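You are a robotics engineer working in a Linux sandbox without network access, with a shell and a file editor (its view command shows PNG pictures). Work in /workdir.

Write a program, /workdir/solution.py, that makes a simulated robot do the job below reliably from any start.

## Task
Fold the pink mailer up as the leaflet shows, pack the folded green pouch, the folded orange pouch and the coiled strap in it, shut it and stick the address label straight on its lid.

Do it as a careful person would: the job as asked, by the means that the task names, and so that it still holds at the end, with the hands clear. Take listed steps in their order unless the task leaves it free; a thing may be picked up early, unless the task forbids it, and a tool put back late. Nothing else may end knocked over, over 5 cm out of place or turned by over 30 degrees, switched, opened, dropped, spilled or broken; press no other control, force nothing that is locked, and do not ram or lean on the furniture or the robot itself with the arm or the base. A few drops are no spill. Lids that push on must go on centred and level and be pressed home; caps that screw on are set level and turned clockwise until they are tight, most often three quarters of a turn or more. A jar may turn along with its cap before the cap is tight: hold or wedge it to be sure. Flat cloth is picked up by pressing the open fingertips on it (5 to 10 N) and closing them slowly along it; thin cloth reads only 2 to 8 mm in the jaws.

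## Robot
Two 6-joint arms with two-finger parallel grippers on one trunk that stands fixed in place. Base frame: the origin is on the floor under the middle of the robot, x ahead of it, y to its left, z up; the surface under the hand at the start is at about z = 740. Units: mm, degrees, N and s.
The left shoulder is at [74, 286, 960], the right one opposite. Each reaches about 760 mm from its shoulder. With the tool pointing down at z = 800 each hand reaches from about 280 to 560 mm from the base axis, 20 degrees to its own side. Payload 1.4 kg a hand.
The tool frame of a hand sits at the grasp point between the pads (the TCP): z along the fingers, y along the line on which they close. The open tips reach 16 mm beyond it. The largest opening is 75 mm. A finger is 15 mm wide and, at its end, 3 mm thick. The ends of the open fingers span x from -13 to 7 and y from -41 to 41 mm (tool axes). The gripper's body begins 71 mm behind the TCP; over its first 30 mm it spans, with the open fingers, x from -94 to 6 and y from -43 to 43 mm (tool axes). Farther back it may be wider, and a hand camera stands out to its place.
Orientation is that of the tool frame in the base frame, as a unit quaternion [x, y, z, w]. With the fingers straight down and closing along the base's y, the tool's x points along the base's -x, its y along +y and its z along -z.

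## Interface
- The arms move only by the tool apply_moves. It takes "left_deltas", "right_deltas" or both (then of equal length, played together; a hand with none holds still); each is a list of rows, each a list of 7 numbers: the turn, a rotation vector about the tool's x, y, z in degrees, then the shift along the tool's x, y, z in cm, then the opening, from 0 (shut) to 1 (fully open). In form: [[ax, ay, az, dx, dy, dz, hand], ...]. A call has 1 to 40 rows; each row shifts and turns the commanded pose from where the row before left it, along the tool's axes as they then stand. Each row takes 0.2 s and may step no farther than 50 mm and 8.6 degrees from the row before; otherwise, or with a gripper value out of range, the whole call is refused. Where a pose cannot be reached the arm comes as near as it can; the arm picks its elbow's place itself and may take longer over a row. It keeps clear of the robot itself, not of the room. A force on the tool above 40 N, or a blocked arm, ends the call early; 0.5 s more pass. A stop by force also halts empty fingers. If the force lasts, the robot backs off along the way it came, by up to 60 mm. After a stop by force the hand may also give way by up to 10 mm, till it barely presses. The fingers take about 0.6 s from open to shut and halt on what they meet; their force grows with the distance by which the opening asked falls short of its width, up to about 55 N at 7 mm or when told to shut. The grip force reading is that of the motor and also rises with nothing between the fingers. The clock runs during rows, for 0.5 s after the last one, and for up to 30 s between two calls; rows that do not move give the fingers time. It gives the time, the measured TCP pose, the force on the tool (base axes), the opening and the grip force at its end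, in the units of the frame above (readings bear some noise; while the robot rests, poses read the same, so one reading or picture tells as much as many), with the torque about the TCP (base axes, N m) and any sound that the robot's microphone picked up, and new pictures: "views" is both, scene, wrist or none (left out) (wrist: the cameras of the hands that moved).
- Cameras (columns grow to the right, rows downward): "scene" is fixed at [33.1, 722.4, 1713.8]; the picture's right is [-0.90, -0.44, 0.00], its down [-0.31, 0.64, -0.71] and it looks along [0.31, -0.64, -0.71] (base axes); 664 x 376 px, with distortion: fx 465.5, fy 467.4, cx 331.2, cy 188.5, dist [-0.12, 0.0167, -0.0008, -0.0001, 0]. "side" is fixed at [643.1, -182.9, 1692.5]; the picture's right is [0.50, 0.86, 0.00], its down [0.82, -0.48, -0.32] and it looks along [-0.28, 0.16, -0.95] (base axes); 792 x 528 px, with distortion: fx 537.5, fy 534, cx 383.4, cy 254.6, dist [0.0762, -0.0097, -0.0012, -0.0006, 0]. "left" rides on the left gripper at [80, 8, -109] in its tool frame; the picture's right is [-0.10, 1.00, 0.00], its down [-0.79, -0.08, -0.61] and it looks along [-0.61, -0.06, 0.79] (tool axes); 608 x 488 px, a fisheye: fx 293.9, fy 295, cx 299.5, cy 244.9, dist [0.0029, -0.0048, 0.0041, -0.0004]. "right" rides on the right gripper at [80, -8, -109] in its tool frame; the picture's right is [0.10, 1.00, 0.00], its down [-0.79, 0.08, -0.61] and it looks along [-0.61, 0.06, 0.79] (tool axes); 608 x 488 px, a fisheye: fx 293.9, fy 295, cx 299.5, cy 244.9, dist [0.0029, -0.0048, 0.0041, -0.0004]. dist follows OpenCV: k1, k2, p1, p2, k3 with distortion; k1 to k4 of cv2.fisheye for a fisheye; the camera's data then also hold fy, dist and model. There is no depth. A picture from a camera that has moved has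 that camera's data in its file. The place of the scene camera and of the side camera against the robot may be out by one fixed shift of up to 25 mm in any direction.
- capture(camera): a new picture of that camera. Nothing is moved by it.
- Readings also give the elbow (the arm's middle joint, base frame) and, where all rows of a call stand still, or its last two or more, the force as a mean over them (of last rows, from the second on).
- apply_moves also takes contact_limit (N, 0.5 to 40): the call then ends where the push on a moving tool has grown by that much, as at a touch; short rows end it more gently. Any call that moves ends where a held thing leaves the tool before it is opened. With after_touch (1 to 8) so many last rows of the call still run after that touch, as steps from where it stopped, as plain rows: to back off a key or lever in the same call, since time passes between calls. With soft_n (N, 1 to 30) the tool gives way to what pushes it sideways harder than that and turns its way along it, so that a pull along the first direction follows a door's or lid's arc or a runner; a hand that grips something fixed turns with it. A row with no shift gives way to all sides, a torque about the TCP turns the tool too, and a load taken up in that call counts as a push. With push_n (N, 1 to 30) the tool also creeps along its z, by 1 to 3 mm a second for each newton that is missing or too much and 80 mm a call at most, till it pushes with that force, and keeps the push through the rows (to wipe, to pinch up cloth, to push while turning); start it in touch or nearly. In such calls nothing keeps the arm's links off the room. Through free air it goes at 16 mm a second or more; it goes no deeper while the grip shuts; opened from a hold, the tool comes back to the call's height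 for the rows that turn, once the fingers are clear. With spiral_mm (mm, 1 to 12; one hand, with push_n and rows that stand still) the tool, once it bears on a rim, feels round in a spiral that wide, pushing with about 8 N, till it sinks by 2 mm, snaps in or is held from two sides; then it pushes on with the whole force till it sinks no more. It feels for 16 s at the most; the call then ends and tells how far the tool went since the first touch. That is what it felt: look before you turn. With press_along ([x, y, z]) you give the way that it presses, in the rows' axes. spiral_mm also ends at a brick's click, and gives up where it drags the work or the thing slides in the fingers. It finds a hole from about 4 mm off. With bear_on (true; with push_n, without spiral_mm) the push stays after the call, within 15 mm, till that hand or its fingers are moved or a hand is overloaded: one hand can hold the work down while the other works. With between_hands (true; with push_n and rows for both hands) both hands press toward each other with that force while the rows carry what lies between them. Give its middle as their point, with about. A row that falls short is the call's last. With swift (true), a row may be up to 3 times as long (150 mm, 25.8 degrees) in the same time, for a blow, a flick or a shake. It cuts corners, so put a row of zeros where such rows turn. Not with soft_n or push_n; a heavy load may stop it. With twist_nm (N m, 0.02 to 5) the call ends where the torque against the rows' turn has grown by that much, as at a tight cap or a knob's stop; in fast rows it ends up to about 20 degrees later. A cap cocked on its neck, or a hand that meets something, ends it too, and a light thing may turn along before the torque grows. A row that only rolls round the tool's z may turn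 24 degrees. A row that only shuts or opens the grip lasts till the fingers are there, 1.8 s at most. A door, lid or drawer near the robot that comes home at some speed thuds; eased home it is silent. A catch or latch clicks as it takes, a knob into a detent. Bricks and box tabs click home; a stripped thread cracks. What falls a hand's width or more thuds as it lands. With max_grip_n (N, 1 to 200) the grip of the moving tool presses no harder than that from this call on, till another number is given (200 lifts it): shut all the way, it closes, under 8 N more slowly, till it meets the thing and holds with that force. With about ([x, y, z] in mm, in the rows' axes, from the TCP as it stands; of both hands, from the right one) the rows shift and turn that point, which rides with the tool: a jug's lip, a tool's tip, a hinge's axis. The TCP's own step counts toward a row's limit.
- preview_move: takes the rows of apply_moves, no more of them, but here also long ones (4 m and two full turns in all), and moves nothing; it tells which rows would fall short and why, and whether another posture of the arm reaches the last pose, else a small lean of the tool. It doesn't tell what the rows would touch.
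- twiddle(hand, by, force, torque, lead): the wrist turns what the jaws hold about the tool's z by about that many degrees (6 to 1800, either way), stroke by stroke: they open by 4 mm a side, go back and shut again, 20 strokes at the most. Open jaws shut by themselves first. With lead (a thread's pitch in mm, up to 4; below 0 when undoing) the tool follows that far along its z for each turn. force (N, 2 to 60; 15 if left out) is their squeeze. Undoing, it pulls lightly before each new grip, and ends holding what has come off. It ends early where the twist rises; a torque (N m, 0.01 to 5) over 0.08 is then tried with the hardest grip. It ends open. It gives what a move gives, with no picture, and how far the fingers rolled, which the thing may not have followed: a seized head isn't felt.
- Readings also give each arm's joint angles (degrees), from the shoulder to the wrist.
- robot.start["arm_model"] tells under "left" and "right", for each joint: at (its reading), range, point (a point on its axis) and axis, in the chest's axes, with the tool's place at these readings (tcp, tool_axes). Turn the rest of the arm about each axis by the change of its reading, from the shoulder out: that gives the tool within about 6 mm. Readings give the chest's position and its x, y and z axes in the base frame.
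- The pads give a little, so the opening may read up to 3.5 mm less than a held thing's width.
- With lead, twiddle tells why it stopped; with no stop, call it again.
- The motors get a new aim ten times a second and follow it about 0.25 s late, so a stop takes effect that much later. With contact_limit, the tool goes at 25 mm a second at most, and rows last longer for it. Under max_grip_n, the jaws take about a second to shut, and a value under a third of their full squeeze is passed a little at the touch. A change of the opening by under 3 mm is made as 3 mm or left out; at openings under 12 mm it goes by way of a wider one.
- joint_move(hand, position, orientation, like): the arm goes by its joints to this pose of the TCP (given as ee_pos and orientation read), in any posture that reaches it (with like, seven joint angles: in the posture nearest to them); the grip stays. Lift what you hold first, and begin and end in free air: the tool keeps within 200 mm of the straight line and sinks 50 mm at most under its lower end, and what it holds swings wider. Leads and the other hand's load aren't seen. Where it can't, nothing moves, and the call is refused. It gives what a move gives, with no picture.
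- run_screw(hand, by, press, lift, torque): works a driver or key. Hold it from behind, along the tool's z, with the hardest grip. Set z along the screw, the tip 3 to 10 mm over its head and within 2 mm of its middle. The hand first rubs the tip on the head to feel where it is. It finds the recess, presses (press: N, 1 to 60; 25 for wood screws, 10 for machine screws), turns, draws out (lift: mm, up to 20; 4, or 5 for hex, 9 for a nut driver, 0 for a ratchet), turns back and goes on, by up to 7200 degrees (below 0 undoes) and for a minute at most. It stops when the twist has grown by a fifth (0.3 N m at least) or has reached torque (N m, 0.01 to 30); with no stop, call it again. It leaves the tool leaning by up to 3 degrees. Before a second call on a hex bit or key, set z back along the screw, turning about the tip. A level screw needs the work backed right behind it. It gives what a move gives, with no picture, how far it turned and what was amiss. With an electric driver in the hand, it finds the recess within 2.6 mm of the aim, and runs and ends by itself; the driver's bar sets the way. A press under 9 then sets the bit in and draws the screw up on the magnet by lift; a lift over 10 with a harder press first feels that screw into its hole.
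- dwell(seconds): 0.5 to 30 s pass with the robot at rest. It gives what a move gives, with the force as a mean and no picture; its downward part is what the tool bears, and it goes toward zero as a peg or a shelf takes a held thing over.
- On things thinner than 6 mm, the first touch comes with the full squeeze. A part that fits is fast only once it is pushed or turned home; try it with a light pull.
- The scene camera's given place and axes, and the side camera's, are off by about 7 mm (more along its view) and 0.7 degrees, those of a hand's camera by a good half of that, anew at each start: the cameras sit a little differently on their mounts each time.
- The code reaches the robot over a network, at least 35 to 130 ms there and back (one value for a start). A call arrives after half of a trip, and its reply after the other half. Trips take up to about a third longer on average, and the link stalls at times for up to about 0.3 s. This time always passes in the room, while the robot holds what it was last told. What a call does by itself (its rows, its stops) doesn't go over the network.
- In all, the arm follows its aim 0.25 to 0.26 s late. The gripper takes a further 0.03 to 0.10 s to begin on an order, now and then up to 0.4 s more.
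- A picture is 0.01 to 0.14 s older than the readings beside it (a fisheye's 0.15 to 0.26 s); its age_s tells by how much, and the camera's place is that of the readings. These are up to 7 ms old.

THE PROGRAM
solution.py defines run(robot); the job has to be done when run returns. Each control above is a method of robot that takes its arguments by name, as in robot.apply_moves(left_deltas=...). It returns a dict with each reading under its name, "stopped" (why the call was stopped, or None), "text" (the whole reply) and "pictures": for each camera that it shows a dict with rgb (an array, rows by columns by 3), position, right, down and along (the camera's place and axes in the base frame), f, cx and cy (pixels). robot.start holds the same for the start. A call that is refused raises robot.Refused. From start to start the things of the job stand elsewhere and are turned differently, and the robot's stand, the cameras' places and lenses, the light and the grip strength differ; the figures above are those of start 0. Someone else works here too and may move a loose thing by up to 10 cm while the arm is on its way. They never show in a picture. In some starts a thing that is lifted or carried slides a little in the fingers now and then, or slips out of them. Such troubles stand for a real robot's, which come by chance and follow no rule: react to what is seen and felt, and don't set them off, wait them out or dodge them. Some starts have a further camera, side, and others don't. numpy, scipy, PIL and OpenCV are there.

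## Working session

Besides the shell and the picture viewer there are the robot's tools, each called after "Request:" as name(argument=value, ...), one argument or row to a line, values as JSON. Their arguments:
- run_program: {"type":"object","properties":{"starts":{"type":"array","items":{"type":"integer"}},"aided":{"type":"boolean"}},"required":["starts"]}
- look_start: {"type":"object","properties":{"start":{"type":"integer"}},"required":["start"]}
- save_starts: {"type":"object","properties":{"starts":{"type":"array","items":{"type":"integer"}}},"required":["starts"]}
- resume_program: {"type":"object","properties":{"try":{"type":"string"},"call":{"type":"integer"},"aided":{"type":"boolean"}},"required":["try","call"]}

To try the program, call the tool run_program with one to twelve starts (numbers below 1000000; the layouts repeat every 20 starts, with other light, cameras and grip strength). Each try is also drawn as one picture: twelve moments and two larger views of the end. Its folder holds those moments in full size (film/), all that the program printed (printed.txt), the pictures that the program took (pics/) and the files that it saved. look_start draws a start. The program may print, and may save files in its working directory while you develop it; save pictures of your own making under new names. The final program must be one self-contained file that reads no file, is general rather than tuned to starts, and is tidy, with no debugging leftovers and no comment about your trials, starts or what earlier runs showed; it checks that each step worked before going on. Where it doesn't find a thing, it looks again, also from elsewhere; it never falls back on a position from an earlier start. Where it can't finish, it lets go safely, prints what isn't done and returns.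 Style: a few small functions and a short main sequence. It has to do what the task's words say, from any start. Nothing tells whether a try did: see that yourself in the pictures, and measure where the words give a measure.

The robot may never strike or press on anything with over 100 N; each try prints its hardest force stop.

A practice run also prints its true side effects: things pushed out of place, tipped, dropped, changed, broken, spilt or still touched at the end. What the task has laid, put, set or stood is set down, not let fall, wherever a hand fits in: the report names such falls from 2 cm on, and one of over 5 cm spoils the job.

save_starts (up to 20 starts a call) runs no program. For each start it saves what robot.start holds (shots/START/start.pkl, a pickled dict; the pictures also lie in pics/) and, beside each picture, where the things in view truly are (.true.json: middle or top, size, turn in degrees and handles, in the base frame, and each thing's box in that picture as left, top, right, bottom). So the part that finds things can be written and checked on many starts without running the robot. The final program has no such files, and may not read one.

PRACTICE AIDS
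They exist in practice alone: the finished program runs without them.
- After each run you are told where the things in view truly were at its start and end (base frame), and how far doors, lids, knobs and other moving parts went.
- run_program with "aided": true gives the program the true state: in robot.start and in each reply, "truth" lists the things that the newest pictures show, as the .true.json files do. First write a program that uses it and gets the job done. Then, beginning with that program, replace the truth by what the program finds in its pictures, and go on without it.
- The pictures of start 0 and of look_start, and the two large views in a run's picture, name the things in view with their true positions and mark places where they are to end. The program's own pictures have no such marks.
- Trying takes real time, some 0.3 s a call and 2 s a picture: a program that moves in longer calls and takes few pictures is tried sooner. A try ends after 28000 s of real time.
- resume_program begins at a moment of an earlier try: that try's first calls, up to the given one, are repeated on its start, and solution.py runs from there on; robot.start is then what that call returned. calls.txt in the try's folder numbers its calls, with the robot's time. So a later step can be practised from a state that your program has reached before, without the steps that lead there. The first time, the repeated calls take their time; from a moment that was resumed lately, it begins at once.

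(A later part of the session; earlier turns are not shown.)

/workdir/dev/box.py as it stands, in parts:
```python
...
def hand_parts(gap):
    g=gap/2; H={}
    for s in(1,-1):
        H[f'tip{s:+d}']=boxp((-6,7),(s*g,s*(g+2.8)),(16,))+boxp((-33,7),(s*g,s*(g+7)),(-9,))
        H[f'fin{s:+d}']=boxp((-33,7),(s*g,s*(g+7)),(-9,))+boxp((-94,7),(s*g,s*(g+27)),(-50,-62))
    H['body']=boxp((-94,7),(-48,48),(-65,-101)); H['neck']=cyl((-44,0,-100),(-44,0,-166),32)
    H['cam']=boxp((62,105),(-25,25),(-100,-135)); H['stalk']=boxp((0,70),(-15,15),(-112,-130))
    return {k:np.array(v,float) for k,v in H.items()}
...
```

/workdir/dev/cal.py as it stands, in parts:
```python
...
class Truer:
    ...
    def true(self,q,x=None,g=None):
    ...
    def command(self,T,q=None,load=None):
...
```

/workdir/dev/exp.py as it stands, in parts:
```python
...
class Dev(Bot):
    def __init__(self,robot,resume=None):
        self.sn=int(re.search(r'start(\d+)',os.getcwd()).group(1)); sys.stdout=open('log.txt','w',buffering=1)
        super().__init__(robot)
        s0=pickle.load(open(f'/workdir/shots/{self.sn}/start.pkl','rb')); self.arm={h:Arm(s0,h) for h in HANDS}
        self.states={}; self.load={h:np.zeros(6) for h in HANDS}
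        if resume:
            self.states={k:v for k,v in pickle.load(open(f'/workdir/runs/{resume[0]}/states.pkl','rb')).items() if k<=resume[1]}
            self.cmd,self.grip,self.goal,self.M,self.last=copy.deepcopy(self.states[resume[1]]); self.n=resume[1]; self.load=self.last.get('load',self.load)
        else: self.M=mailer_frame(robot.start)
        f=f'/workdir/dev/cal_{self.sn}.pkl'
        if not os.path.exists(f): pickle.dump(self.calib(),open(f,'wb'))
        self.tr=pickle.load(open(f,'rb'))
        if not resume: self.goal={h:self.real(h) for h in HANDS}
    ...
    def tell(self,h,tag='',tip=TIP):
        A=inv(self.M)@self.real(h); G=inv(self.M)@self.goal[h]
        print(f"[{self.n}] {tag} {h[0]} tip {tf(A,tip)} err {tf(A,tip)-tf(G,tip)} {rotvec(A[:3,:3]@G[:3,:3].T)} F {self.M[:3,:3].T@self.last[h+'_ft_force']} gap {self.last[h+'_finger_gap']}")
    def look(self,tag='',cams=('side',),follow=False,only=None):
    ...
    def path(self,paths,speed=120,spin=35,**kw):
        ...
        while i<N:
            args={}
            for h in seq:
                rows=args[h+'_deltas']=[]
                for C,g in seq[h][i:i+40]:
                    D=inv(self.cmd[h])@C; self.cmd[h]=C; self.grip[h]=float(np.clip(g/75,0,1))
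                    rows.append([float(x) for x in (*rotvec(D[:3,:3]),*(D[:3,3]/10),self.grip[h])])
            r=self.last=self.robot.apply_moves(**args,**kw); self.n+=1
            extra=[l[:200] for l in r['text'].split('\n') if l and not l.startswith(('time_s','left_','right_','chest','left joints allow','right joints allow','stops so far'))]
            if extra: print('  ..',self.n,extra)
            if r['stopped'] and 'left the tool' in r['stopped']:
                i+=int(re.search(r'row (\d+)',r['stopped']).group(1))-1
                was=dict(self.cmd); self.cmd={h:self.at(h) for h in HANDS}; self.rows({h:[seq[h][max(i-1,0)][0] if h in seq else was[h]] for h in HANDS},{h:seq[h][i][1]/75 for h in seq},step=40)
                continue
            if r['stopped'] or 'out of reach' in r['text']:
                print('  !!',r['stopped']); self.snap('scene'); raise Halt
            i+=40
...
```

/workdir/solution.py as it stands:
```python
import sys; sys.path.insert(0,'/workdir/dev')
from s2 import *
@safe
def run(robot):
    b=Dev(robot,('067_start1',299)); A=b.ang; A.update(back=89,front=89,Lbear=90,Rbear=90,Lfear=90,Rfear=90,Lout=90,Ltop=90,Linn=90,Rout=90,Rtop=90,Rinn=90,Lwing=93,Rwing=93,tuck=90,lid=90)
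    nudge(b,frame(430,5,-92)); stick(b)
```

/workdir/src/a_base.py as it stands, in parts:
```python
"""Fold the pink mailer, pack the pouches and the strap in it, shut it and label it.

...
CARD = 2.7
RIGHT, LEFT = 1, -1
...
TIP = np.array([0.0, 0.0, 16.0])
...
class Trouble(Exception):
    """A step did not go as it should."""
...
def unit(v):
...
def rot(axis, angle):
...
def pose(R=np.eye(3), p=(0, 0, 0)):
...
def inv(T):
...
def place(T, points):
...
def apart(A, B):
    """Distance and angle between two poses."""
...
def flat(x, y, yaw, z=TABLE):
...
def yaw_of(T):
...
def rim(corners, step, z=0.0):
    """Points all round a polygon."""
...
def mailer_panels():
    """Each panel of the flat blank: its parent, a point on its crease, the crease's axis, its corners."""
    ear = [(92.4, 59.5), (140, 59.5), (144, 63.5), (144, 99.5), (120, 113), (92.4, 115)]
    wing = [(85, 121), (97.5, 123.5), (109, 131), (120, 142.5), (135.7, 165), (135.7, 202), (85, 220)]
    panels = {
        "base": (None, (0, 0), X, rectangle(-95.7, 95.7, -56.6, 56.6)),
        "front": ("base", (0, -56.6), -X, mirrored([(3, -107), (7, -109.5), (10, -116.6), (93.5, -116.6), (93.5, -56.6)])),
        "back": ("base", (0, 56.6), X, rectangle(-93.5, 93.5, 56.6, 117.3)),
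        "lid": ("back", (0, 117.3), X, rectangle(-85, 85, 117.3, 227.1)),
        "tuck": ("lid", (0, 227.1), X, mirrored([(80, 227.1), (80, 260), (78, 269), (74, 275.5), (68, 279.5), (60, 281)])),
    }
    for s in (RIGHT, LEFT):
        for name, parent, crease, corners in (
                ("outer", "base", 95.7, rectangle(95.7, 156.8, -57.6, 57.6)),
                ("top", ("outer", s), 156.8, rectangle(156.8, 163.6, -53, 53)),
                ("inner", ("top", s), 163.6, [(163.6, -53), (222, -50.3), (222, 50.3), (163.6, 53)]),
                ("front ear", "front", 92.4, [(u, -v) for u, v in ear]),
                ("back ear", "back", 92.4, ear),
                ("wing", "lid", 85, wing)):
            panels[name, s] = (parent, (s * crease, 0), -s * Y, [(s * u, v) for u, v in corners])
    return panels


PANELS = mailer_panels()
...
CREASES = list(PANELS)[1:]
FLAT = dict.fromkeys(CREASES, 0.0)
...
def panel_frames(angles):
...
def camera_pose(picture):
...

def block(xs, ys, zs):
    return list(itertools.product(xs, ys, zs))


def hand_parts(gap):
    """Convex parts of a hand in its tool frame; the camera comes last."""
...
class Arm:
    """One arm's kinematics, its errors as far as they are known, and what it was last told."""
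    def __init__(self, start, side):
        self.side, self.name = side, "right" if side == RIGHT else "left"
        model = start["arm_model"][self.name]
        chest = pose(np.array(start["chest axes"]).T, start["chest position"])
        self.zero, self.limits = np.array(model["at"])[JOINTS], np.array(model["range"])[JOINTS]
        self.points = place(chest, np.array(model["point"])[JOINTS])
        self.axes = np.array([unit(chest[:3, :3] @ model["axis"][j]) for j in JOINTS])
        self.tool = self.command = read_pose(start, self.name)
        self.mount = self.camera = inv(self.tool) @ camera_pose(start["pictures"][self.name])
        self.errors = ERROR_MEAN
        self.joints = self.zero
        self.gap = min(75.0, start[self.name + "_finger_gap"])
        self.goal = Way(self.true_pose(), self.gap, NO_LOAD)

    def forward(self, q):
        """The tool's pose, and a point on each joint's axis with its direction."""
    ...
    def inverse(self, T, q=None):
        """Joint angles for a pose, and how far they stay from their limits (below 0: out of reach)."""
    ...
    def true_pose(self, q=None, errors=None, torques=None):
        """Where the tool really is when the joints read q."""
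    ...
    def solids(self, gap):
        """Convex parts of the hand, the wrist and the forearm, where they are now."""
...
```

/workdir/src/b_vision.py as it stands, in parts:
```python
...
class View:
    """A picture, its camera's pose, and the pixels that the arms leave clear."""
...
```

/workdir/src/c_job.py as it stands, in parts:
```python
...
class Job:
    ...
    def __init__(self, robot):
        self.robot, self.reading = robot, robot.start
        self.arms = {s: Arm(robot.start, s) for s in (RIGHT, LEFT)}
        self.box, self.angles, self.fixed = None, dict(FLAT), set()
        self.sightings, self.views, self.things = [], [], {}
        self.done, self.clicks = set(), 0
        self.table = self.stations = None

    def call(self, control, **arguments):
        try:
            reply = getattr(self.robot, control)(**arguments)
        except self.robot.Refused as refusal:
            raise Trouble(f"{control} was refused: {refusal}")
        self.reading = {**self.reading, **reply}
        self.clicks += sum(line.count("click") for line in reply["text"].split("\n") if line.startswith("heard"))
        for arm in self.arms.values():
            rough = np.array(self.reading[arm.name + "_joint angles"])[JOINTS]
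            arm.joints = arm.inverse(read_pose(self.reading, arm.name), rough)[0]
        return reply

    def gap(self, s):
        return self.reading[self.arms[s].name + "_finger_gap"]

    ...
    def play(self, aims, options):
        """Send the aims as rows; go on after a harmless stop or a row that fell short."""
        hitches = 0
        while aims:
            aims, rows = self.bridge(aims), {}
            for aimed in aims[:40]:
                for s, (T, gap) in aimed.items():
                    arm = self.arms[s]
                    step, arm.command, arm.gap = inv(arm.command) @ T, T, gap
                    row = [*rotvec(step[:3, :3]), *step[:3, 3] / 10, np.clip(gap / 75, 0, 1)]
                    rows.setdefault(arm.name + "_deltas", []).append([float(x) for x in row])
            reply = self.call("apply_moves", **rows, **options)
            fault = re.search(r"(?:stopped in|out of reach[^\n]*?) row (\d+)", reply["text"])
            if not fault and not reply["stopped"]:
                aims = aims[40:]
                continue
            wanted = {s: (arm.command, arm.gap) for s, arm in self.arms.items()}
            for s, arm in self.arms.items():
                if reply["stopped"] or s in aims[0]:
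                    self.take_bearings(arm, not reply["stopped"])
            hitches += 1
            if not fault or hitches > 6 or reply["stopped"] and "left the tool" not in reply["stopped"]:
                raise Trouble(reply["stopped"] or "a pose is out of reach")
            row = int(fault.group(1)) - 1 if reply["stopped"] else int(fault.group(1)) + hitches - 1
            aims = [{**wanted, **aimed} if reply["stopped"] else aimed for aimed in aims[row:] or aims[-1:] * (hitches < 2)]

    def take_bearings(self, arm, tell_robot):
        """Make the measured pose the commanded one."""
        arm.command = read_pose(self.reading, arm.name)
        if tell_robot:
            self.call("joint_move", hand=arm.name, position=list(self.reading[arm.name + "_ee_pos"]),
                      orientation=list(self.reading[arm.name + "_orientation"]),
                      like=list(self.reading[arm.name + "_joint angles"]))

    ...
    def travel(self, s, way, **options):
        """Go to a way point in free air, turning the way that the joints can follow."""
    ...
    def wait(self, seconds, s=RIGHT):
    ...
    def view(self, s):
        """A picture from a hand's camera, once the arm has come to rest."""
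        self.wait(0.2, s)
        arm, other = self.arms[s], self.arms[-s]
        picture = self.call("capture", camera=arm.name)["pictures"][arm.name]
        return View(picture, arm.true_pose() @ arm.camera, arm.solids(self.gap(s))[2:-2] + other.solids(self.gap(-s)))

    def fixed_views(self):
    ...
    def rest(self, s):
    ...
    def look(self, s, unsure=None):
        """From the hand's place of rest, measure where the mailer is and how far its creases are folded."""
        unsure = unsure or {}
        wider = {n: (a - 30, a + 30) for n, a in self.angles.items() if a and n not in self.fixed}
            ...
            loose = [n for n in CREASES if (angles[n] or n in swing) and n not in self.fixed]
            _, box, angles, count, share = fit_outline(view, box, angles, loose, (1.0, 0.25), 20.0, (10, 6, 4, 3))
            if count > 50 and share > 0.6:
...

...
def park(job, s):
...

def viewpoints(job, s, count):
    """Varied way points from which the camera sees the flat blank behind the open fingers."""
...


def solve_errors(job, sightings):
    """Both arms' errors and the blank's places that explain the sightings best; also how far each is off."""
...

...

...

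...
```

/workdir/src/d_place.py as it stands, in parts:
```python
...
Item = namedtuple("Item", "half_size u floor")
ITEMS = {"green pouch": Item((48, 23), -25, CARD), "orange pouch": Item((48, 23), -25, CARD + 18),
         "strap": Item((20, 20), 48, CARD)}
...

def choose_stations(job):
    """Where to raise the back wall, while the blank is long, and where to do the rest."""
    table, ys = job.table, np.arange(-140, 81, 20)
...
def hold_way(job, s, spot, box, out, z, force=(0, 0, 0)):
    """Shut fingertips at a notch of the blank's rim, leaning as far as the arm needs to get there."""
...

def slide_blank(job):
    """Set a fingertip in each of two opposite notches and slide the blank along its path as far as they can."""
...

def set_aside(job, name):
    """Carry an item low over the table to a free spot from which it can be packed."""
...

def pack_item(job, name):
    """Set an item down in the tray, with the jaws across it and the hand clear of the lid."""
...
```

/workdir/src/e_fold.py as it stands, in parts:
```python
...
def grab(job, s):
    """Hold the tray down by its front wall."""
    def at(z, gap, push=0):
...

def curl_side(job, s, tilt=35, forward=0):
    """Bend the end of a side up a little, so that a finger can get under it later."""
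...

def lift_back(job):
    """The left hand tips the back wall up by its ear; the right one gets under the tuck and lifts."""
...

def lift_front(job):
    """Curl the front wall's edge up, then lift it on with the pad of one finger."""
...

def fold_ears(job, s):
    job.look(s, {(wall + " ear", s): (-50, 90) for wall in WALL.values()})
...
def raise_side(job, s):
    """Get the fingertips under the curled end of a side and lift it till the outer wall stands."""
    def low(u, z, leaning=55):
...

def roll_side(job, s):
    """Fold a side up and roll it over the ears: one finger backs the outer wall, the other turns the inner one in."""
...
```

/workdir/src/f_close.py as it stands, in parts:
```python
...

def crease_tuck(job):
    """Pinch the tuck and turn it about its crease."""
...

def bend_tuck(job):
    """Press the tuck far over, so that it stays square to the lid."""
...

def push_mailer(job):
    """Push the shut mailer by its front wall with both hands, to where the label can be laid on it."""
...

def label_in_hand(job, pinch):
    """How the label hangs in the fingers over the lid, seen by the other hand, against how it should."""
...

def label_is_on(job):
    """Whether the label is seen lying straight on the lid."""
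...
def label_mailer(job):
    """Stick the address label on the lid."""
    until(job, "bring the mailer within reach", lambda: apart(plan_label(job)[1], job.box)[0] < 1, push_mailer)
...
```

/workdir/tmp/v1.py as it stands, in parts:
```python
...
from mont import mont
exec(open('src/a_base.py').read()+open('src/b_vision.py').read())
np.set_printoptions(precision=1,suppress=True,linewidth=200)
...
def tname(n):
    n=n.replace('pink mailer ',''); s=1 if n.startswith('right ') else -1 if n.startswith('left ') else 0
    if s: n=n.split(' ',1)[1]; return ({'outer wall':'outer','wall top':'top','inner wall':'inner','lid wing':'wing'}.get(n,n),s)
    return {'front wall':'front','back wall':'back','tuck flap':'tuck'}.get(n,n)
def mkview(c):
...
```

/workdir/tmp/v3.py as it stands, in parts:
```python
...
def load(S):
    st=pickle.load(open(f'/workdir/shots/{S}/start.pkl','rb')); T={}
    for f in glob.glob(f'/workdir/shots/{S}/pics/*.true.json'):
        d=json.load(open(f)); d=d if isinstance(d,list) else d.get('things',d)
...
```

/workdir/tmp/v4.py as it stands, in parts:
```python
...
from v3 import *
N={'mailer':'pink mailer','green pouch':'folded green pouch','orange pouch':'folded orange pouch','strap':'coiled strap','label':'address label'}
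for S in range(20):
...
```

```bash
cd /workdir; cat > src/devtail.py <<'EOF'
import functools, glob, os, pickle, sys, time, traceback, types

np.set_printoptions(precision=1, suppress=True, linewidth=250)
LOG, TRACE = open("log.txt", "w", buffering=1), open("trace.txt", "w", buffering=1)
D = types.SimpleNamespace(calls=0, truth={}, fresh={}, depth=0, job=None, stage=0, last={}, shown={})
TRUE_NAMES = {"green pouch": "folded green pouch", "orange pouch": "folded orange pouch", "strap": "coiled strap", "label": "address label", "mailer": "pink mailer"}


def log(*a):
    line = f"{D.calls:3d} {D.job.reading['time_s']:5.0f} " + " " * D.depth + " ".join(map(str, a))
    print(line, file=LOG); print(line, file=TRACE)


def tname(n):
    n = n.replace('pink mailer ', ''); s = 1 if n.startswith('right ') else -1 if n.startswith('left ') else 0
    if s:
        n = n.split(' ', 1)[1]
        return ({'outer wall': 'outer', 'wall top': 'top', 'inner wall': 'inner', 'lid wing': 'wing'}.get(n, n), s)
    return {'front wall': 'front', 'back wall': 'back', 'tuck flap': 'tuck'}.get(n, n)


def short(k):
    if isinstance(k, tuple):
        return "RL"[k[1] < 0] + {'outer': 'out', 'inner': 'inn', 'front ear': 'fe', 'back ear': 'be'}.get(k[0], k[0])
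    return k


def true_angles(T):
    return {tname(n): t['now'] for n, t in T.items() if 'now' in t and tname(n) in FLAT}


def true_frame(name):
    t = D.truth.get(TRUE_NAMES[name])
    return t and flat(*t['centre'][:2], t['yaw'])


def xyy(T):
    return f"({T[0,3]:.0f},{T[1,3]:.0f},{yaw_of(T):.0f})"


def state():
    job, A, fresh = D.job, true_angles(D.truth), true_angles(D.fresh)
    M = true_frame("mailer")
    text = xyy(job.box) + (" err" + xyy(inv(M) @ job.box) if M is not None else "")
    for k in CREASES:
        e, t = job.angles[k], fresh.get(k)
        now = (round(e / 3), None if t is None else round(t / 3))
        if (abs(e) > 1 or t and abs(t) > 1) and (D.shown.get(k) != now) and not (k in job.fixed and (t is None or abs(t - e) < 5)):
            text += f" {short(k)}={e:.0f}" + ("" if t is None or abs(t - e) < 3 else f"[{t:.0f}]")
        D.shown[k] = now
    return text


def wrap(owner, name):
    def deco(f):
        old = owner[name] if isinstance(owner, dict) else getattr(owner, name)
        new = functools.wraps(old)(lambda *a, **k: f(old, *a, **k))
        owner.__setitem__(name, new) if isinstance(owner, dict) else setattr(owner, name, new)
    return deco


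def caller():
    names = [f"{f.name}:{f.lineno}" for f in traceback.extract_stack() if f.name not in ("<lambda>", "_", "call", "play", "move", "go", "push", "step_log")]
    return ">".join(names[-2:]) if names[-1].split(":")[0] in ("travel", "wait", "hold", "release", "curl", "uncurl", "grab", "ungrab") else names[-1]


@wrap(Job, "call")
def _(old, job, control, **k):
    D.calls += 1
    try:
        r = old(job, control, **k)
    except Trouble:
        D.calls -= 1
        raise
    D.fresh = {t['name']: t for t in r.get('truth') or []}
    D.truth.update(D.fresh)
    extra = [l[:230] for l in r['text'].split('\n') if l and not l.startswith(('time_s', 'left_', 'right_', 'chest', 'left joints allow', 'right joints allow', 'stops so far'))]
    if extra and control == "apply_moves":
        log("..", caller(), extra)
    if control == "apply_moves" and job.box is not None:
        text = f"{D.calls:3d} {r['time_s']:5.0f}      > {caller()}"
        for s, arm in job.arms.items():
            if arm.name + "_deltas" in k:
                T, G = inv(job.box) @ arm.true_pose(), inv(job.box) @ arm.goal.pose
                text += (f" | {arm.name[0]} {place(T, TIP).round()} e{(place(T, TIP) - place(G, TIP)).round()} {apart(T, G)[1]:.0f}d"
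                         f" F{(job.box[:3, :3].T @ r[arm.name + '_ft_force']).round()} g{r[arm.name + '_finger_gap']}")
        now = {short(k): round(a) for k, a in true_angles(D.fresh).items()}
        m = D.fresh.get("pink mailer")
        if m:
            now["box"] = (round(m['centre'][0]), round(m['centre'][1]), round(m['yaw']), round(m['tilt']))
        text += " | " + " ".join(f"{k}={v}" for k, v in now.items() if D.last.get(k, 0) != v)
        D.last.update(now)
        print(text.replace(". ", " ").replace(".]", "]").replace("  ", " "), file=TRACE)
    return r


def keep(view, tag):
    job = D.job
    picture = {k: v for k, v in view.picture.items() if k != "rgb"}
    cv2.imwrite(f"v{D.calls:03d}_{tag}.jpg", view.picture["rgb"][..., ::-1], [cv2.IMWRITE_JPEG_QUALITY, 95, cv2.IMWRITE_JPEG_SAMPLING_FACTOR, cv2.IMWRITE_JPEG_SAMPLING_FACTOR_444])
    pickle.dump(dict(picture=picture, camera=view.camera, clear=np.packbits(view.clear), box=job.box, angles=job.angles, fixed=job.fixed,
                     truth=D.truth, things=job.things, where=caller()), open(f"v{D.calls:03d}_{tag}.pkl", "wb"))


@wrap(Job, "view")
def _(old, job, s):
    view = old(job, s)
    keep(view, job.arms[s].name)
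    return view


@wrap(Job, "look")
def _(old, job, *a, **k):
    old(job, *a, **k)
    log("look", state())


@wrap(Job, "let_go")
def _(old, job):
    for name, view in zip(("scene", "side"), job.fixed_views()):
        keep(view, name)
    old(job)


@wrap(globals(), "fit_outline")
def _(old, *a):
    out = old(*a)
    (log if out[4] < 0.7 or out[3] < 61 else lambda *a: print(*a, file=TRACE))("fit", out[3], round(out[4], 2), xyy(out[1]))
    return out


@wrap(globals(), "solve_errors")
def _(old, job, sightings):
    out = old(job, sightings)
    log("solve", out[-11:], state(), *[(arm.camera @ inv(arm.mount))[:3, 3] for arm in job.arms.values()])
    return out


@wrap(globals(), "find")
def _(old, name, views, plane, radius, step, *a):
    score, T = old(name, views, plane, radius, step, *a)
    M = true_frame(name)
    D.found = f"{name} {score:.2f} {xyy(T)}" + ("" if M is None else " err" + xyy(inv(M) @ T))
    if radius > 10:
        (log if name in ("mailer", "label") or radius > 200 or score < 0.45 else lambda *a: print(*a, file=TRACE))("find", D.found)
    else:
        print("fine", D.found, file=TRACE)
    return score, T


@wrap(globals(), "choose_stations")
def _(old, job):
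    old(job)
    log("stations", *map(xyy, job.stations))


@wrap(globals(), "pick")
def _(old, *a):
    frame, grip = old(*a)
    log("picked", D.found, xyy(frame), tuple(grip), D.job.gap(RIGHT))
    return frame, grip


def save():
    robot, D.job.robot = D.job.robot, None
    D.job.reading = {k: v for k, v in D.job.reading.items() if k != "pictures"}
    pickle.dump((D.job, D.stage, D.truth), open(f"state{D.calls:03d}.pkl", "wb"))
    D.job.robot = robot


def step_log(old, job, *a, **k):
    if D.depth == 0:
        save()
    log(old.__name__.upper(), *[x for x in a if isinstance(x, (int, str))])
    D.depth += 1
    try:
        return old(job, *a, **k)
    except Trouble as trouble:
        log("TROUBLE", trouble)
        raise
    finally:
        D.depth -= 1


for _name in DEV_STEPS if "DEV_STEPS" in globals() else """calibrate set_aside slide_blank curl_side lift_back bend_back shove lift_front bend_front fold_ears roll_side seat_side
        pack_item fold_wing crease_tuck bend_tuck shut_lid push_mailer stick_label""".split():
    if _name in globals():
        wrap(globals(), _name)(step_log)


def staged(k, stage):
    @functools.wraps(stage)
    def go(job):
        D.stage = k
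        save()
        if stage.__name__ == STOP:
            raise Trouble("dev stop")
        stage(job)
    return go


_module = sys.modules["sol"] = types.ModuleType("sol")
_module.__dict__.update(globals())
for _class in (Job, Arm, View, Table, Way):
    _class.__module__ = "sol"
STAGES = tuple(staged(k, stage) for k, stage in enumerate(STAGES))
_run, _Job = run, Job


def run(robot):
    global Job, STAGES
    start = int(re.search(r"start(\d+)", os.getcwd()).group(1))
    if "arm_model" in robot.start and robot.start["time_s"] < 0.05:
        pickle.dump(robot.start, open("start.pkl", "wb"))
        D.job = _Job(robot)
        D.truth.update({t['name']: t for t in robot.start.get('truth') or []})
    else:
        folder, D.calls = RESUME[start]
        D.job, D.stage, D.truth = pickle.load(open(f"/workdir/runs/{folder}_start{start}/state{D.calls:03d}.pkl", "rb"))
        first = pickle.load(open(f"/workdir/runs/{folder}_start{start}/start.pkl", "rb"))
        pickle.dump(first, open("start.pkl", "wb"))
        robot.start["pictures"] = first["pictures"]
        D.job.robot, STAGES = robot, STAGES[D.stage:]
    Job = lambda robot: D.job
    t0 = time.process_time()
    try:
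        _run(robot)
    except Exception:
        log(traceback.format_exc())
        print("CRASH", traceback.format_exc()[-300:])
    log("END cpu", round(time.process_time() - t0), state() if D.job.box is not None else "")
EOF
cat > src/build.sh <<'EOF'
#!/bin/sh
# build.sh [dev [RESUME [STOP]]] -> solution.py
cd /workdir/src; cat a_base.py b_vision.py c_job.py d_place.py e_fold.py f_close.py > main.py
if [ "$1" = dev ]; then (cat main.py; echo; echo "RESUME = ${2:-None}; STOP = '$3'"; cat devtail.py) > ../solution.py; else cp main.py ../solution.py; fi
EOF
cat > tmp/dry.py <<'EOF'
# dry run of src/main.py with stubbed vision: python tmp/dry.py START [hits]
import sys,os,pickle,glob,json,traceback,time,inspect
os.chdir('/workdir'); os.system('cd src; cat a_base.py b_vision.py c_job.py d_place.py e_fold.py f_close.py > main.py')
exec(compile(open('src/main.py').read(),'main','exec'))
from scipy.spatial import ConvexHull
from scipy.spatial.transform import Rotation as Rot
np.set_printoptions(precision=0,suppress=True,linewidth=200)
S=int(sys.argv[1]); HITS='hits' in sys.argv; VERB='v' in sys.argv
st=pickle.load(open(f'shots/{S}/start.pkl','rb')); TR={}
for f in glob.glob(f'shots/{S}/pics/*.true.json'): TR.update({t['name']:t for t in json.load(open(f))['things']})
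NM={"green pouch": "folded green pouch", "orange pouch": "folded orange pouch", "strap": "coiled strap", "label": "address label", "mailer": "pink mailer"}
W={k:flat(*TR[n]['centre'][:2],TR[n]['yaw']) for k,n in NM.items()}
def xyy(T): return f"({T[0,3]:.0f},{T[1,3]:.0f},{yaw_of(T):.0f})"
def where():
    n=[f"{f.name}:{f.lineno}" for f in traceback.extract_stack() if f.filename=='main' and f.name not in('call','play','move','go','push','until','run','<lambda>','<genexpr>')]
    return '>'.join(n[1:][-3:] or n)
def stack(): return [f.name for f in traceback.extract_stack()]
class Fake:
    class Refused(Exception): pass
    def __init__(s):
        s.start=st; s.A={h:Arm(st,k) for h,k in(('right',1),('left',-1))}; s.t=0; s.n=0
    def reply(s,**k):
        r=dict(text='',stopped=None,time_s=s.t,**k); s.n+=1
        for h,a in s.A.items():
            r[h+'_ee_pos']=a.command[:3,3]; r[h+'_orientation']=Rot.from_matrix(a.command[:3,:3]).as_quat(); r[h+'_joint angles']=np.insert(a.joints,2,0); r[h+'_finger_gap']=a.gap; r[h+'_ft_force']=np.zeros(3)
        return r
    def apply_moves(s,**k):
        for h,a in s.A.items():
            rows=k.get(h+'_deltas')
            if not rows: continue
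            assert len(rows)<=40; n=len(rows)
            for r in rows:
                assert np.linalg.norm(r[:3])<8.6 and np.linalg.norm(r[3:6])<5,r
                a.command=a.command@pose(rot(np.array(r[:3]),1),np.array(r[3:6])*10); a.gap=r[6]*75
            a.joints=a.inverse(a.command,a.joints)[0]
        s.t+=n*.2+.6; r=s.reply()
        if 'roll_side' in stack(): r['text']='heard: click, click'
        return r
    def capture(s,camera): s.t+=.1; return s.reply(pictures={camera:st['pictures'][camera]})
    def joint_move(s,**k): return s.reply()
def grid(poly,step=4):
    P=np.array(poly,float); lo,hi=P.min(0),P.max(0)
    out=[(u,v,CARD/2) for u in np.arange(lo[0],hi[0],step) for v in np.arange(lo[1],hi[1],step) if cv2.pointPolygonTest(P.astype(np.float32),(u,v),False)>0]
    return np.vstack([out,rim(poly,3,CARD/2)])
GRID={n:grid(p[3]) for n,p in PANELS.items()}
def cyl(a,b,r,n=10):
    a,b=np.array(a,float),np.array(b,float); d=unit(b-a); e=unit(np.cross(d,[.3,.5,.8])); f=np.cross(d,e)
    return [p+r*(np.cos(t)*e+np.sin(t)*f) for p in(a,b) for t in np.arange(n)*2*np.pi/n]
def parts(arm,q,T,gap):
    g=gap/2; H={}
    for s in(1,-1):
        H[f'tip{s:+d}']=block((-6,7),(s*g,s*(g+2.8)),(16,))+block((-33,7),(s*g,s*(g+7)),(-9,))
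        H[f'fin{s:+d}']=block((-33,7),(s*g,s*(g+7)),(-9,))+block((-94,7),(s*g,s*(g+27)),(-50,-62))
    H['body']=block((-94,7),(-48,48),(-65,-101)); H['neck']=cyl((-44,0,-100),(-44,0,-166),32)
    H['cam']=block((62,105),(-25,25),(-100,-135)); H['stalk']=block((0,70),(-15,15),(-112,-130))
    H={k:place(T,v) for k,v in H.items()}
    F,P,A=arm.forward(q); E=T@inv(F); P=place(E,P); A=A@E[:3,:3].T; o=place(T,[-44,0,-166])
    H['wrist']=np.array(cyl(o-40*A[4],o+75*A[4],30)); H['fore']=np.array(cyl(P[3],P[2],36))
    return H
def hull_gap(A,B):
    D=(A[:,None]-B[None]).reshape(-1,3); x=D[np.argmin((D**2).sum(1))]; best=-99
    for _ in range(40):
        n=np.linalg.norm(x)
        if n<.05: break
        d=D@x/n; s=D[d.argmin()]; best=max(best,d.min())
        if n-best<.5: break
        e=s-x; x=x+e*np.clip(-x@e/(e@e),0,1)
    return max(best,-1)
def near(A,B,lim=20):
    best=(99,'')
    for k1,V1 in A.items():
        for k2,V2 in B.items():
            if (V1.min(0)-V2.max(0)).max()<lim and (V2.min(0)-V1.max(0)).max()<lim: best=min(best,(round(hull_gap(V1,V2)),k1+'|'+k2))
    return best
REC=[]; jf=Arm.joints_for
def joints_for(arm,way,q):
    out=jf(arm,way,q); REC.append((arm.side,way,out)); return out
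Arm.joints_for=joints_for; mv=Job.move
def move(job,routes,*a,**k):
    REC.clear(); now={s:(arm.goal,arm.joints) for s,arm in job.arms.items()}; mv(job,routes,*a,**k); bad={}; n=len(routes); N=len(REC)//n
    def note(key,v,lim,*more):
        if v<lim: bad[key]=min(bad.get(key,(999,)),(round(v),*more))
    for i in range(N):
        for s,way,q in REC[i*n:i*n+n]:
            arm=job.arms[s]; now[s]=(way,q); m=np.minimum(q-arm.limits[:,0],arm.limits[:,1]-q)
            note(arm.name[0]+':ik',m.min(),4,f'j{m.argmin()}',i)
            if apart(arm.forward(q)[0],way.pose)[0]>25 and not way.load.any(): note(arm.name[0]+':far',-1,0,i)
        if i%2 and i<N-1: continue
        H={s:parts(job.arms[s],q,w.pose,w.gap) for s,(w,q) in now.items()}
        for s in routes:
            h='lr'[s>0]; V=np.vstack(list(H[s].values())); note(h+':x',V[:,0].min(),172,i)
            for p in('body','cam','wrist','fore'): note(h+':table',H[s][p][:,2].min()-740,10,p,i)
            v,key=near(H[s],{'feeder':place(W['label'],block((-60,60),(-16,102),(0,75)))}); note(h+':feeder',v,8,key,i)
            if job.table is not None and job.table.obstacles is not None:
                O=job.table.obstacles[:-len(job.table.feeder)]
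                if len(O): low=V[V[:,2]<900]; len(low) and note(h+':leaflet',np.linalg.norm(low[:,None,:2]-O[None,::3,:2],axis=2).min(),12,i)
            if HITS and job.box is not None:
                F=panel_frames(job.angles)
                for p,V in H[s].items():
                    if p[:3]=='tip' and 'travel' not in stack(): continue
                    V=place(inv(job.box),V); lo,hi=V.min(0)-12,V.max(0)+12; eq=None
                    for name,G in GRID.items():
                        P=place(F[name],G); P=P[((P>lo)&(P<hi)).all(1)]
                        if len(P):
                            eq=ConvexHull(V).equations if eq is None else eq
                            note(h+':'+(name if isinstance(name,str) else 'LR'[name[1]>0]+name[0]),(P@eq[:,:3].T+eq[:,3]).max(1).min()-1.35,(1 if p[:3] in('fin',) and 'travel' not in stack() else 7),p,i)
        v,key=near(H[1],H[-1]); note('ARMS',v,14,key,i)
    if bad: print('   ',where(),f'n={N}',' '.join(f"{k}={','.join(map(str,v))}" for k,v in bad.items()))
Job.move=move
EXPECT={'curl_side':lambda j,s:{('inner',s):10},'lift_back':lambda j,s:{'back':35},'lift_front':lambda j,s:{'front':42},'shove':lambda j,s:{'back':82},'crease_tuck':lambda j,s:{'tuck':58},'bend_tuck':lambda j,s:{'tuck':82},'fold_ears':lambda j,s:{'back':80,'front':78}}
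def look(job,s,unsure=None):
    job.rest(s); job.view(s)
    for n in stack():
        if n in EXPECT: job.angles.update(EXPECT[n](job,s))
Job.look=look
Job.view=lambda job,s:(job.wait(.2,s),job.call('capture',camera=job.arms[s].name))[1] and None
Job.fixed_views=lambda job:[]
def gap(job,s):
    n=stack(); fr=[f for f in inspect.stack(0) if f.function in('holds','pack_item')]
    if 'curl' in n: return 66
    if 'grab' in n or 'crease_tuck' in n or 'roll_side' in n: return 2.2
    if fr: return 2*ITEMS[fr[0].frame.f_locals['name']].half_size[1]-2
    return job.arms[s].gap
Job.gap=gap
fa=felt_angle
felt_angle=lambda job,end:fa(job,end)*0+150
Arm.true_pose0=Arm.true_pose
def tp(arm,q=None,*a):
    return arm.goal.pose if q is None and hasattr(arm,'goal') else arm.true_pose0(q,*a)
Arm.true_pose=tp
def find(name,views,plane,radius,*a):
    n=stack()
    if 'label_in_hand' in n or 'label_is_on' in n: return .6,plane
    if 'set_aside' in n or 'pack_item' in n: return .6,plane
    return .6,W[name]
find_exactly=lambda name,views,plane,radius:find(name,views,plane,radius)
def calibrate(job):
    for s,count in ((RIGHT,5),(LEFT,5),(RIGHT,1)):
        park(job,-s); ways=viewpoints(job,s,count)
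        if len(ways)<count: print('    viewpoints',s,len(ways))
        for way in ways: job.travel(s,way); job.view(s)
    job.sightings+=[0]*11
T0=Table
def Table(views,box):
    A={a.name:a for a in(Arm(st,1),Arm(st,-1))}; V=[]
    for cam,p in st['pictures'].items():
        V.append(View(p,camera_pose(p),[x for h,a in A.items() for x in (a.solids(75)[2:-2] if h==cam else a.solids(75))]))
    return T0(V,box)
fake=Fake()
for name in """choose_stations pick set_aside slide_blank curl_side lift_back bend_back shove lift_front bend_front fold_ears roll_side seat_side pack_item fold_wing crease_tuck bend_tuck shut_lid push_mailer stick_label""".split():
    def mk(f,name):
        def g(job,*a,**k):
            if VERB or name in('set_aside','slide_blank','push_mailer'): print(f'{fake.t:4.0f} {fake.n}',name,*[x for x in a if isinstance(x,(int,str))],xyy(job.box))
            out=f(job,*a,**k)
            if name=='choose_stations': print('stations',*map(xyy,job.stations))
            if name=='pick' and VERB: print('   grip',xyy(out[0]),tuple(out[1]))
            if name=='set_aside': print('   ->',xyy(job.things[a[0]]))
            return out
        return g
    if name in globals(): globals()[name]=mk(globals()[name],name)
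print('== start',S,{k:xyy(v) for k,v in W.items()}); t0=time.time(); run(fake); print('time',round(fake.t),'calls',fake.n,'cpu',round(time.time()-t0))
EOF
python3 tmp/dry.py 1 v 2>&1 | tail -80
```

```text
== start 1 {'green pouch': '(590,-368,-75)', 'orange pouch': '(447,-394,95)', 'strap': '(584,-140,-96)', 'label': '(617,230,-74)', 'mailer': '(390,30,-79)'}
    park:813>travel:714 n=3 r:x=74,0
    park:813>travel:714 n=1 l:x=104,0
    park:813>travel:714 n=1 l:x=104,0
    travel:714 n=18 r:x=107,0
    wait:728 n=1 r:x=152,0
    travel:714 n=6 r:x=156,0
    travel:714 n=7 r:x=101,6
    wait:728 n=1 r:x=101,0
    travel:714 n=5 r:x=104,0
    wait:728 n=1 r:x=114,0
    travel:714 n=5 r:x=124,0
    wait:728 n=1 r:x=160,0
    park:813>travel:714 n=9 r:x=104,8
    travel:714 n=18 l:x=106,0
    travel:714 n=5 l:x=-6,4
    wait:728 n=1 l:x=-6,0
    travel:714 n=5 l:x=18,0
    wait:728 n=1 l:x=113,0
    travel:714 n=5 l:x=117,0
    wait:728 n=1 l:x=139,0
    park:813>travel:714 n=7 l:x=104,6
    travel:714 n=18 r:x=107,0
    wait:728 n=1 r:x=152,0
    overview:893>travel:714 n=12 r:x=154,0 r:ik=-6,j3,11
    overview:894>wait:728 n=1 r:ik=-6,j3,0
    overview:893>travel:714 n=5 r:x=138,4
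    overview:894>wait:728 n=1 r:x=138,0
    overview:893>travel:714 n=5 r:x=133,0
    overview:894>wait:728 n=1 r:x=134,0
    overview:893>travel:714 n=5 r:x=138,0
    park:813>travel:714 n=9 r:x=104,8
    overview:893>travel:714 n=9 l:x=107,0
    overview:894>wait:728 n=1 l:x=141,0
    overview:893>travel:714 n=5 l:x=132,2
    overview:894>wait:728 n=1 l:x=132,0
    park:813>travel:714 n=9 l:x=104,8
  66 58 choose_stations (390,30,-79)
stations (420,0,-90) (420,0,-90)
  66 58 set_aside orange pouch (390,30,-79)
  66 58 pick orange pouch False (390,30,-79)
Traceback (most recent call last):
  File "/workdir/tmp/dry.py", line 161, in <module>
    print('== start',S,{k:xyy(v) for k,v in W.items()}); t0=time.time(); run(fake); print('time',round(fake.t),'calls',fake.n,'cpu',round(time.time()-t0))
                                                                         ~~~^^^^^^
  File "main", line 1889, in run
  File "main", line 1176, in make_room
  File "main", line 801, in until
  File "/workdir/tmp/dry.py", line 154, in g
    out=f(job,*a,**k)
  File "main", line 1148, in set_aside
  File "/workdir/tmp/dry.py", line 154, in g
    out=f(job,*a,**k)
  File "main", line 1100, in pick
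  File "main", line 1077, in choose_grip
TypeError: block() takes 3 positional arguments but 6 were given
```

View /workdir/start0/pics/000_scene.png

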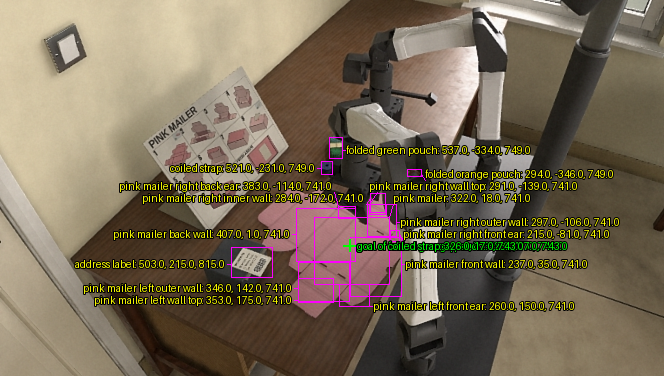

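View /workdir/start0/pics/000_side.png

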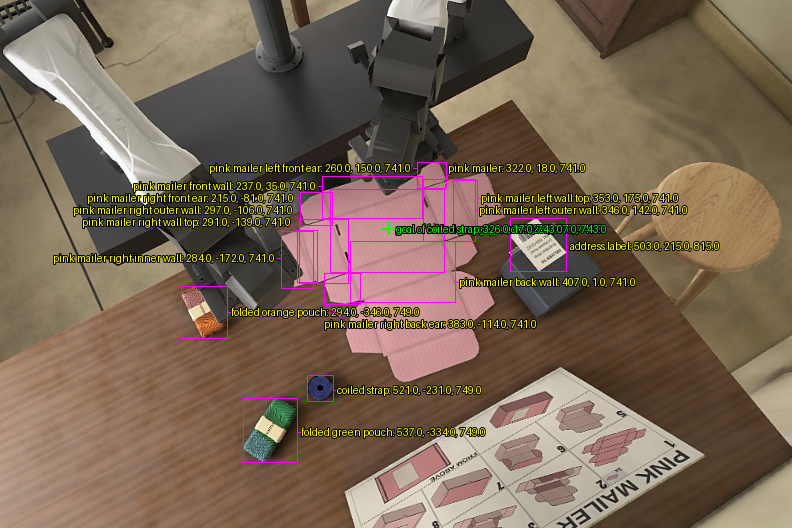

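```bash
cd /workdir; python3 -c "
import pickle
st=pickle.load(open('shots/1/start.pkl','rb'))
print(st['arm_model']['right'])
print([k for k in st])
"
```

```text
{'at': [-42.04, 4.53, 0.0, 94.41, 80.5, 90.66, -42.0], 'range': [[-148.0, 173.0], [-88.0, 118.0], [0.0, 0.0], [2.0, 175.0], [-88.0, 88.0], [2.0, 178.0], [-118.0, 118.0]], 'point': [[60.0, -300.0, -40.9], [74.9, -313.4, 0.0], [74.9, -313.4, 0.0], [90.4, -327.3, 263.2], [277.0, -495.7, 284.4], [306.9, -522.6, 210.7], [277.5, -496.7, 175.1]], 'axis': [[0.0, 0.0, 1.0], [0.6696, 0.7427, 0.0], [0.0, 0.0, 0.0], [0.6696, 0.7427, 0.0], [0.6696, 0.7427, 0.0], [-0.7426, 0.6696, -0.0097], [-0.0006, -0.0151, -0.9999]], 'slides': [False, False, False, False, False, False, False], 'tcp': [233.4, -498.6, 44.1], 'tool_axes': [[-1.0, 0.0007, 0.0006], [0.0007, 0.9999, -0.0151], [-0.0006, -0.0151, -0.9999]]}
['stopped', 'text', 'time_s', 'left_ee_pos', 'left_orientation', 'left_ft_force', 'left_wrist_torque', 'left_finger_gap', 'left_grasp_force', 'left_joint angles', 'left_elbow', 'right_ee_pos', 'right_orientation', 'right_ft_force', 'right_wrist_torque', 'right_finger_gap', 'right_grasp_force', 'right_joint angles', 'right_elbow', 'chest position', 'chest axes', 'pictures', 'arm_model']
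```

```bash
cd /workdir; python3 - <<'EOF'
import re
def sub(f,a,b,n=1):
    s=open(f).read(); assert s.count(a)>=1,(f,a); open(f,'w').write(s.replace(a,b) if n==0 else s.replace(a,b,n))
sub('src/a_base.py','''def block(xs, ys, zs):
    return list(itertools.product(xs, ys, zs))''','''def block(*choices):
    return list(itertools.product(*choices))''')
sub('tmp/dry.py',"V=np.vstack(list(H[s].values())); note(h+':x',V[:,0].min(),172,i)","V=np.vstack(list(H[s].values())); note(h+':bar',np.hypot(np.maximum(V[:,0]-110,0),np.maximum(np.abs(V[:,2]-890)-30,0)).min(),45,i); note(h+':pole',np.hypot(V[:,0],V[:,1]).min(),120,i)")
EOF
cat > tmp/sub.py <<'EOF'
def sub(f,a,b,n=1):
    f=f if '/' in f else '/workdir/src/'+{x[0]:x for x in ('a_base.py','b_vision.py','c_job.py','d_place.py','e_fold.py','f_close.py')}.get(f,f)
    s=open(f).read(); assert s.count(a)>=1,(f,a); assert n==0 or s.count(a)==1,('many',f,a); open(f,'w').write(s.replace(a,b))
EOF
python3 tmp/dry.py 1 v 2>&1 | tail -80
```

```text
== start 1 {'green pouch': '(590,-368,-75)', 'orange pouch': '(447,-394,95)', 'strap': '(584,-140,-96)', 'label': '(617,230,-74)', 'mailer': '(390,30,-79)'}
    overview:893>travel:714 n=12 r:ik=-6,j3,11
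    overview:894>wait:728 n=1 r:ik=-6,j3,0
  66 58 choose_stations (390,30,-79)
stations (420,0,-90) (420,0,-90)
  66 58 set_aside orange pouch (390,30,-79)
  66 58 pick orange pouch False (390,30,-79)
   grip (447,-394,95) (14, 10, 0, 75)
   -> (438,-414,-167)
  82 70 set_aside strap (390,30,-79)
  82 70 pick strap False (390,30,-79)
   grip (584,-140,164) (22, 0, 0, 75)
   -> (516,-504,-174)
 101 86 slide_blank (390,30,-79)
slide the blank: no hold on the blank is within reach
    let_go:787 n=8 l:ik=4,j3,7
    let_go:789 n=1 l:ik=4,j3,0
 107 93 slide_blank (390,30,-79)
slide the blank: no hold on the blank is within reach
 108 97 slide_blank (390,30,-79)
slide the blank: no hold on the blank is within reach
 109 101 slide_blank (390,30,-79)
slide the blank: no hold on the blank is within reach
 110 105 slide_blank (390,30,-79)
slide the blank: no hold on the blank is within reach
Stopped: could not slide the blank. Not done: make room, fold walls, fold sides, pack, close mailer, label mailer.
time 111 calls 111 cpu 2
```

```bash
cd /workdir; cat > tmp/q1.py <<'EOF'
import sys; sys.argv=['x','1']
src=open('/workdir/tmp/dry.py').read(); exec(src[:src.index("print('== start'")])
job=Job(fake); job.box=W['mailer']
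for x in (300,360,420):
  box=flat(x,0,-90)
  for s,spot in ((1,(104,120)),(-1,(-104,120)),(1,(0,-111)),(-1,(-86,226)),(1,(86,226))):
    w=hold_way(job,s,spot,box,0,0); print(x,s,spot,job.arms[s].inverse(w.pose),min(place(w.pose, part)[:, 0].min() for part in hand_parts(0)))
EOF
python3 tmp/q1.py; grep -h "moved\|shoved" runs/05[0-2]_start1/log.txt | head -5; head -5 runs/050_start1/log.txt; grep -n "cage\|frame(" runs/05*_start1/solution.py runs/049_start1/solution.py runs/03[0-2]_start1/solution.py | head
```

```text
300 1 (104, 120) (array([ 28.,  45.,  94.,  35.,  79., -49.]), np.float64(52.77718157433995)) 369.61124516751875
300 -1 (-104, 120) (array([ 28.,  45.,  94.,  35.,  79., 311.]), np.float64(-192.5382350136785)) 369.61124516751875
300 1 (0, -111) (array([ 66.,  30., 122.,  17.,  85., -12.]), np.float64(53.01665412775917)) 138.61124516751875
300 -1 (-86, 226) (array([ 25.,  52.,  83.,  24.,  80., 306.]), np.float64(-188.10648863603473)) 434.938414074335
300 1 (86, 226) (array([ 25.,  52.,  83.,  24.,  80., -54.]), np.float64(64.08083221364666)) 434.90497155755054
360 1 (104, 120) (array([ 25.,  49.,  87.,  31.,  79., -53.]), np.float64(57.00188408163217)) 415.2441502015241
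360 -1 (-104, 120) (array([ 25.,  49.,  87.,  31.,  79., 307.]), np.float64(-189.0243873053874)) 415.26773144344236
360 1 (0, -111) (array([ 57.,  35., 114.,  22.,  83., -21.]), np.float64(61.42025947573691)) 198.61124516751875
360 -1 (-86, 226) (array([ 23.,  57.,  76.,  18.,  81., 302.]), np.float64(-184.38343976723695)) 467.7874223485683
360 1 (86, 226) (array([ 23.,  57.,  75.,  18.,  81., -58.]), np.float64(60.43311289207395)) 467.7670911795237
420 1 (104, 120) (array([ 23.,  53.,  82.,  24.,  80., -56.]), np.float64(61.62758986957361)) 444.90553358659724
420 -1 (-104, 120) (array([ 23.,  53.,  82.,  24.,  80., 304.]), np.float64(-185.5815468032285)) 444.9352527475158
420 1 (0, -111) (array([ 50.,  41., 102.,  28.,  82., -28.]), np.float64(60.248234617360964)) 258.61124516751875
420 -1 (-86, 226) (array([ 21.,  63.,  70.,   8.,  82., 298.]), np.float64(-179.90292916431963)) 493.35348372086173
420 1 (86, 226) (array([ 21.,  63.,  70.,   8.,  82., -62.]), np.float64(54.55577155547736)) 493.3227411938708
[16] curl t=43.1 moved [-2.  0.] 0 z 742.0 tilt 0 | Rinn=5
[19] rest t=48.7 moved [-2.  0.] 0 z 742.0 tilt 0 | Rinn=5
[25] curl t=64.3 moved [-2.  1.] 0 z 742.0 tilt 0 | Linn=30 Ltop=11 Rinn=5
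[28] rest t=70.2 moved [-2.  0.] 0 z 742.0 tilt 0 | Linn=12 Ltop=1 Rinn=5
[34] curl t=84.3 moved [0. 2.] 0 z 742.0 tilt 0 | bwall=7 Lbear=6 Linn=12 Ltop=1
[13] shut r tip [191.3   1.1  -2. ] err [ 5.8  1.1 -2.6] [ 0.4 -2.  -0.1] F [-0.9  2.1 23.4] gap 72.2
[14] tilt r tip [180.9   1.1  15.7] err [ 0.3  1.1 -7.7] [ 0.4  0.2 -0.1] F [ 0.7 -1.5 19.9] gap 55.1
[16] curl t=43.1 moved [-2.  0.] 0 z 742.0 tilt 0 | Rinn=5
[19] rest t=48.7 moved [-2.  0.] 0 z 742.0 tilt 0 | Rinn=5
[22] shut l tip [-190.5   -0.7   -0.5] err [-5.  -0.7 -1.1] [ 0.2  1.7 -0.2] F [ 0.7  0.5 25.7] gap 72.2
runs/050_start1/solution.py:8:    shove(b,frame(402,0,-90)); b.path({'left':[b.W(-1,[170,-30,120],L(-25,20),x=OUT)]})
runs/049_start1/solution.py:8:    cage_front(b,frame(402,0,-90))
runs/030_start1/solution.py:14:    cage(b,frame(385,0,-90))
runs/031_start1/solution.py:5:    cage(b,frame(365,20,-90))
runs/031_start1/solution.py:8:    cage_front(b,frame(395,0,-90))
runs/032_start1/solution.py:6:    cage(b,frame(365,0,-90))
runs/032_start1/solution.py:9:    cage_front(b,frame(395,0,-90))
```

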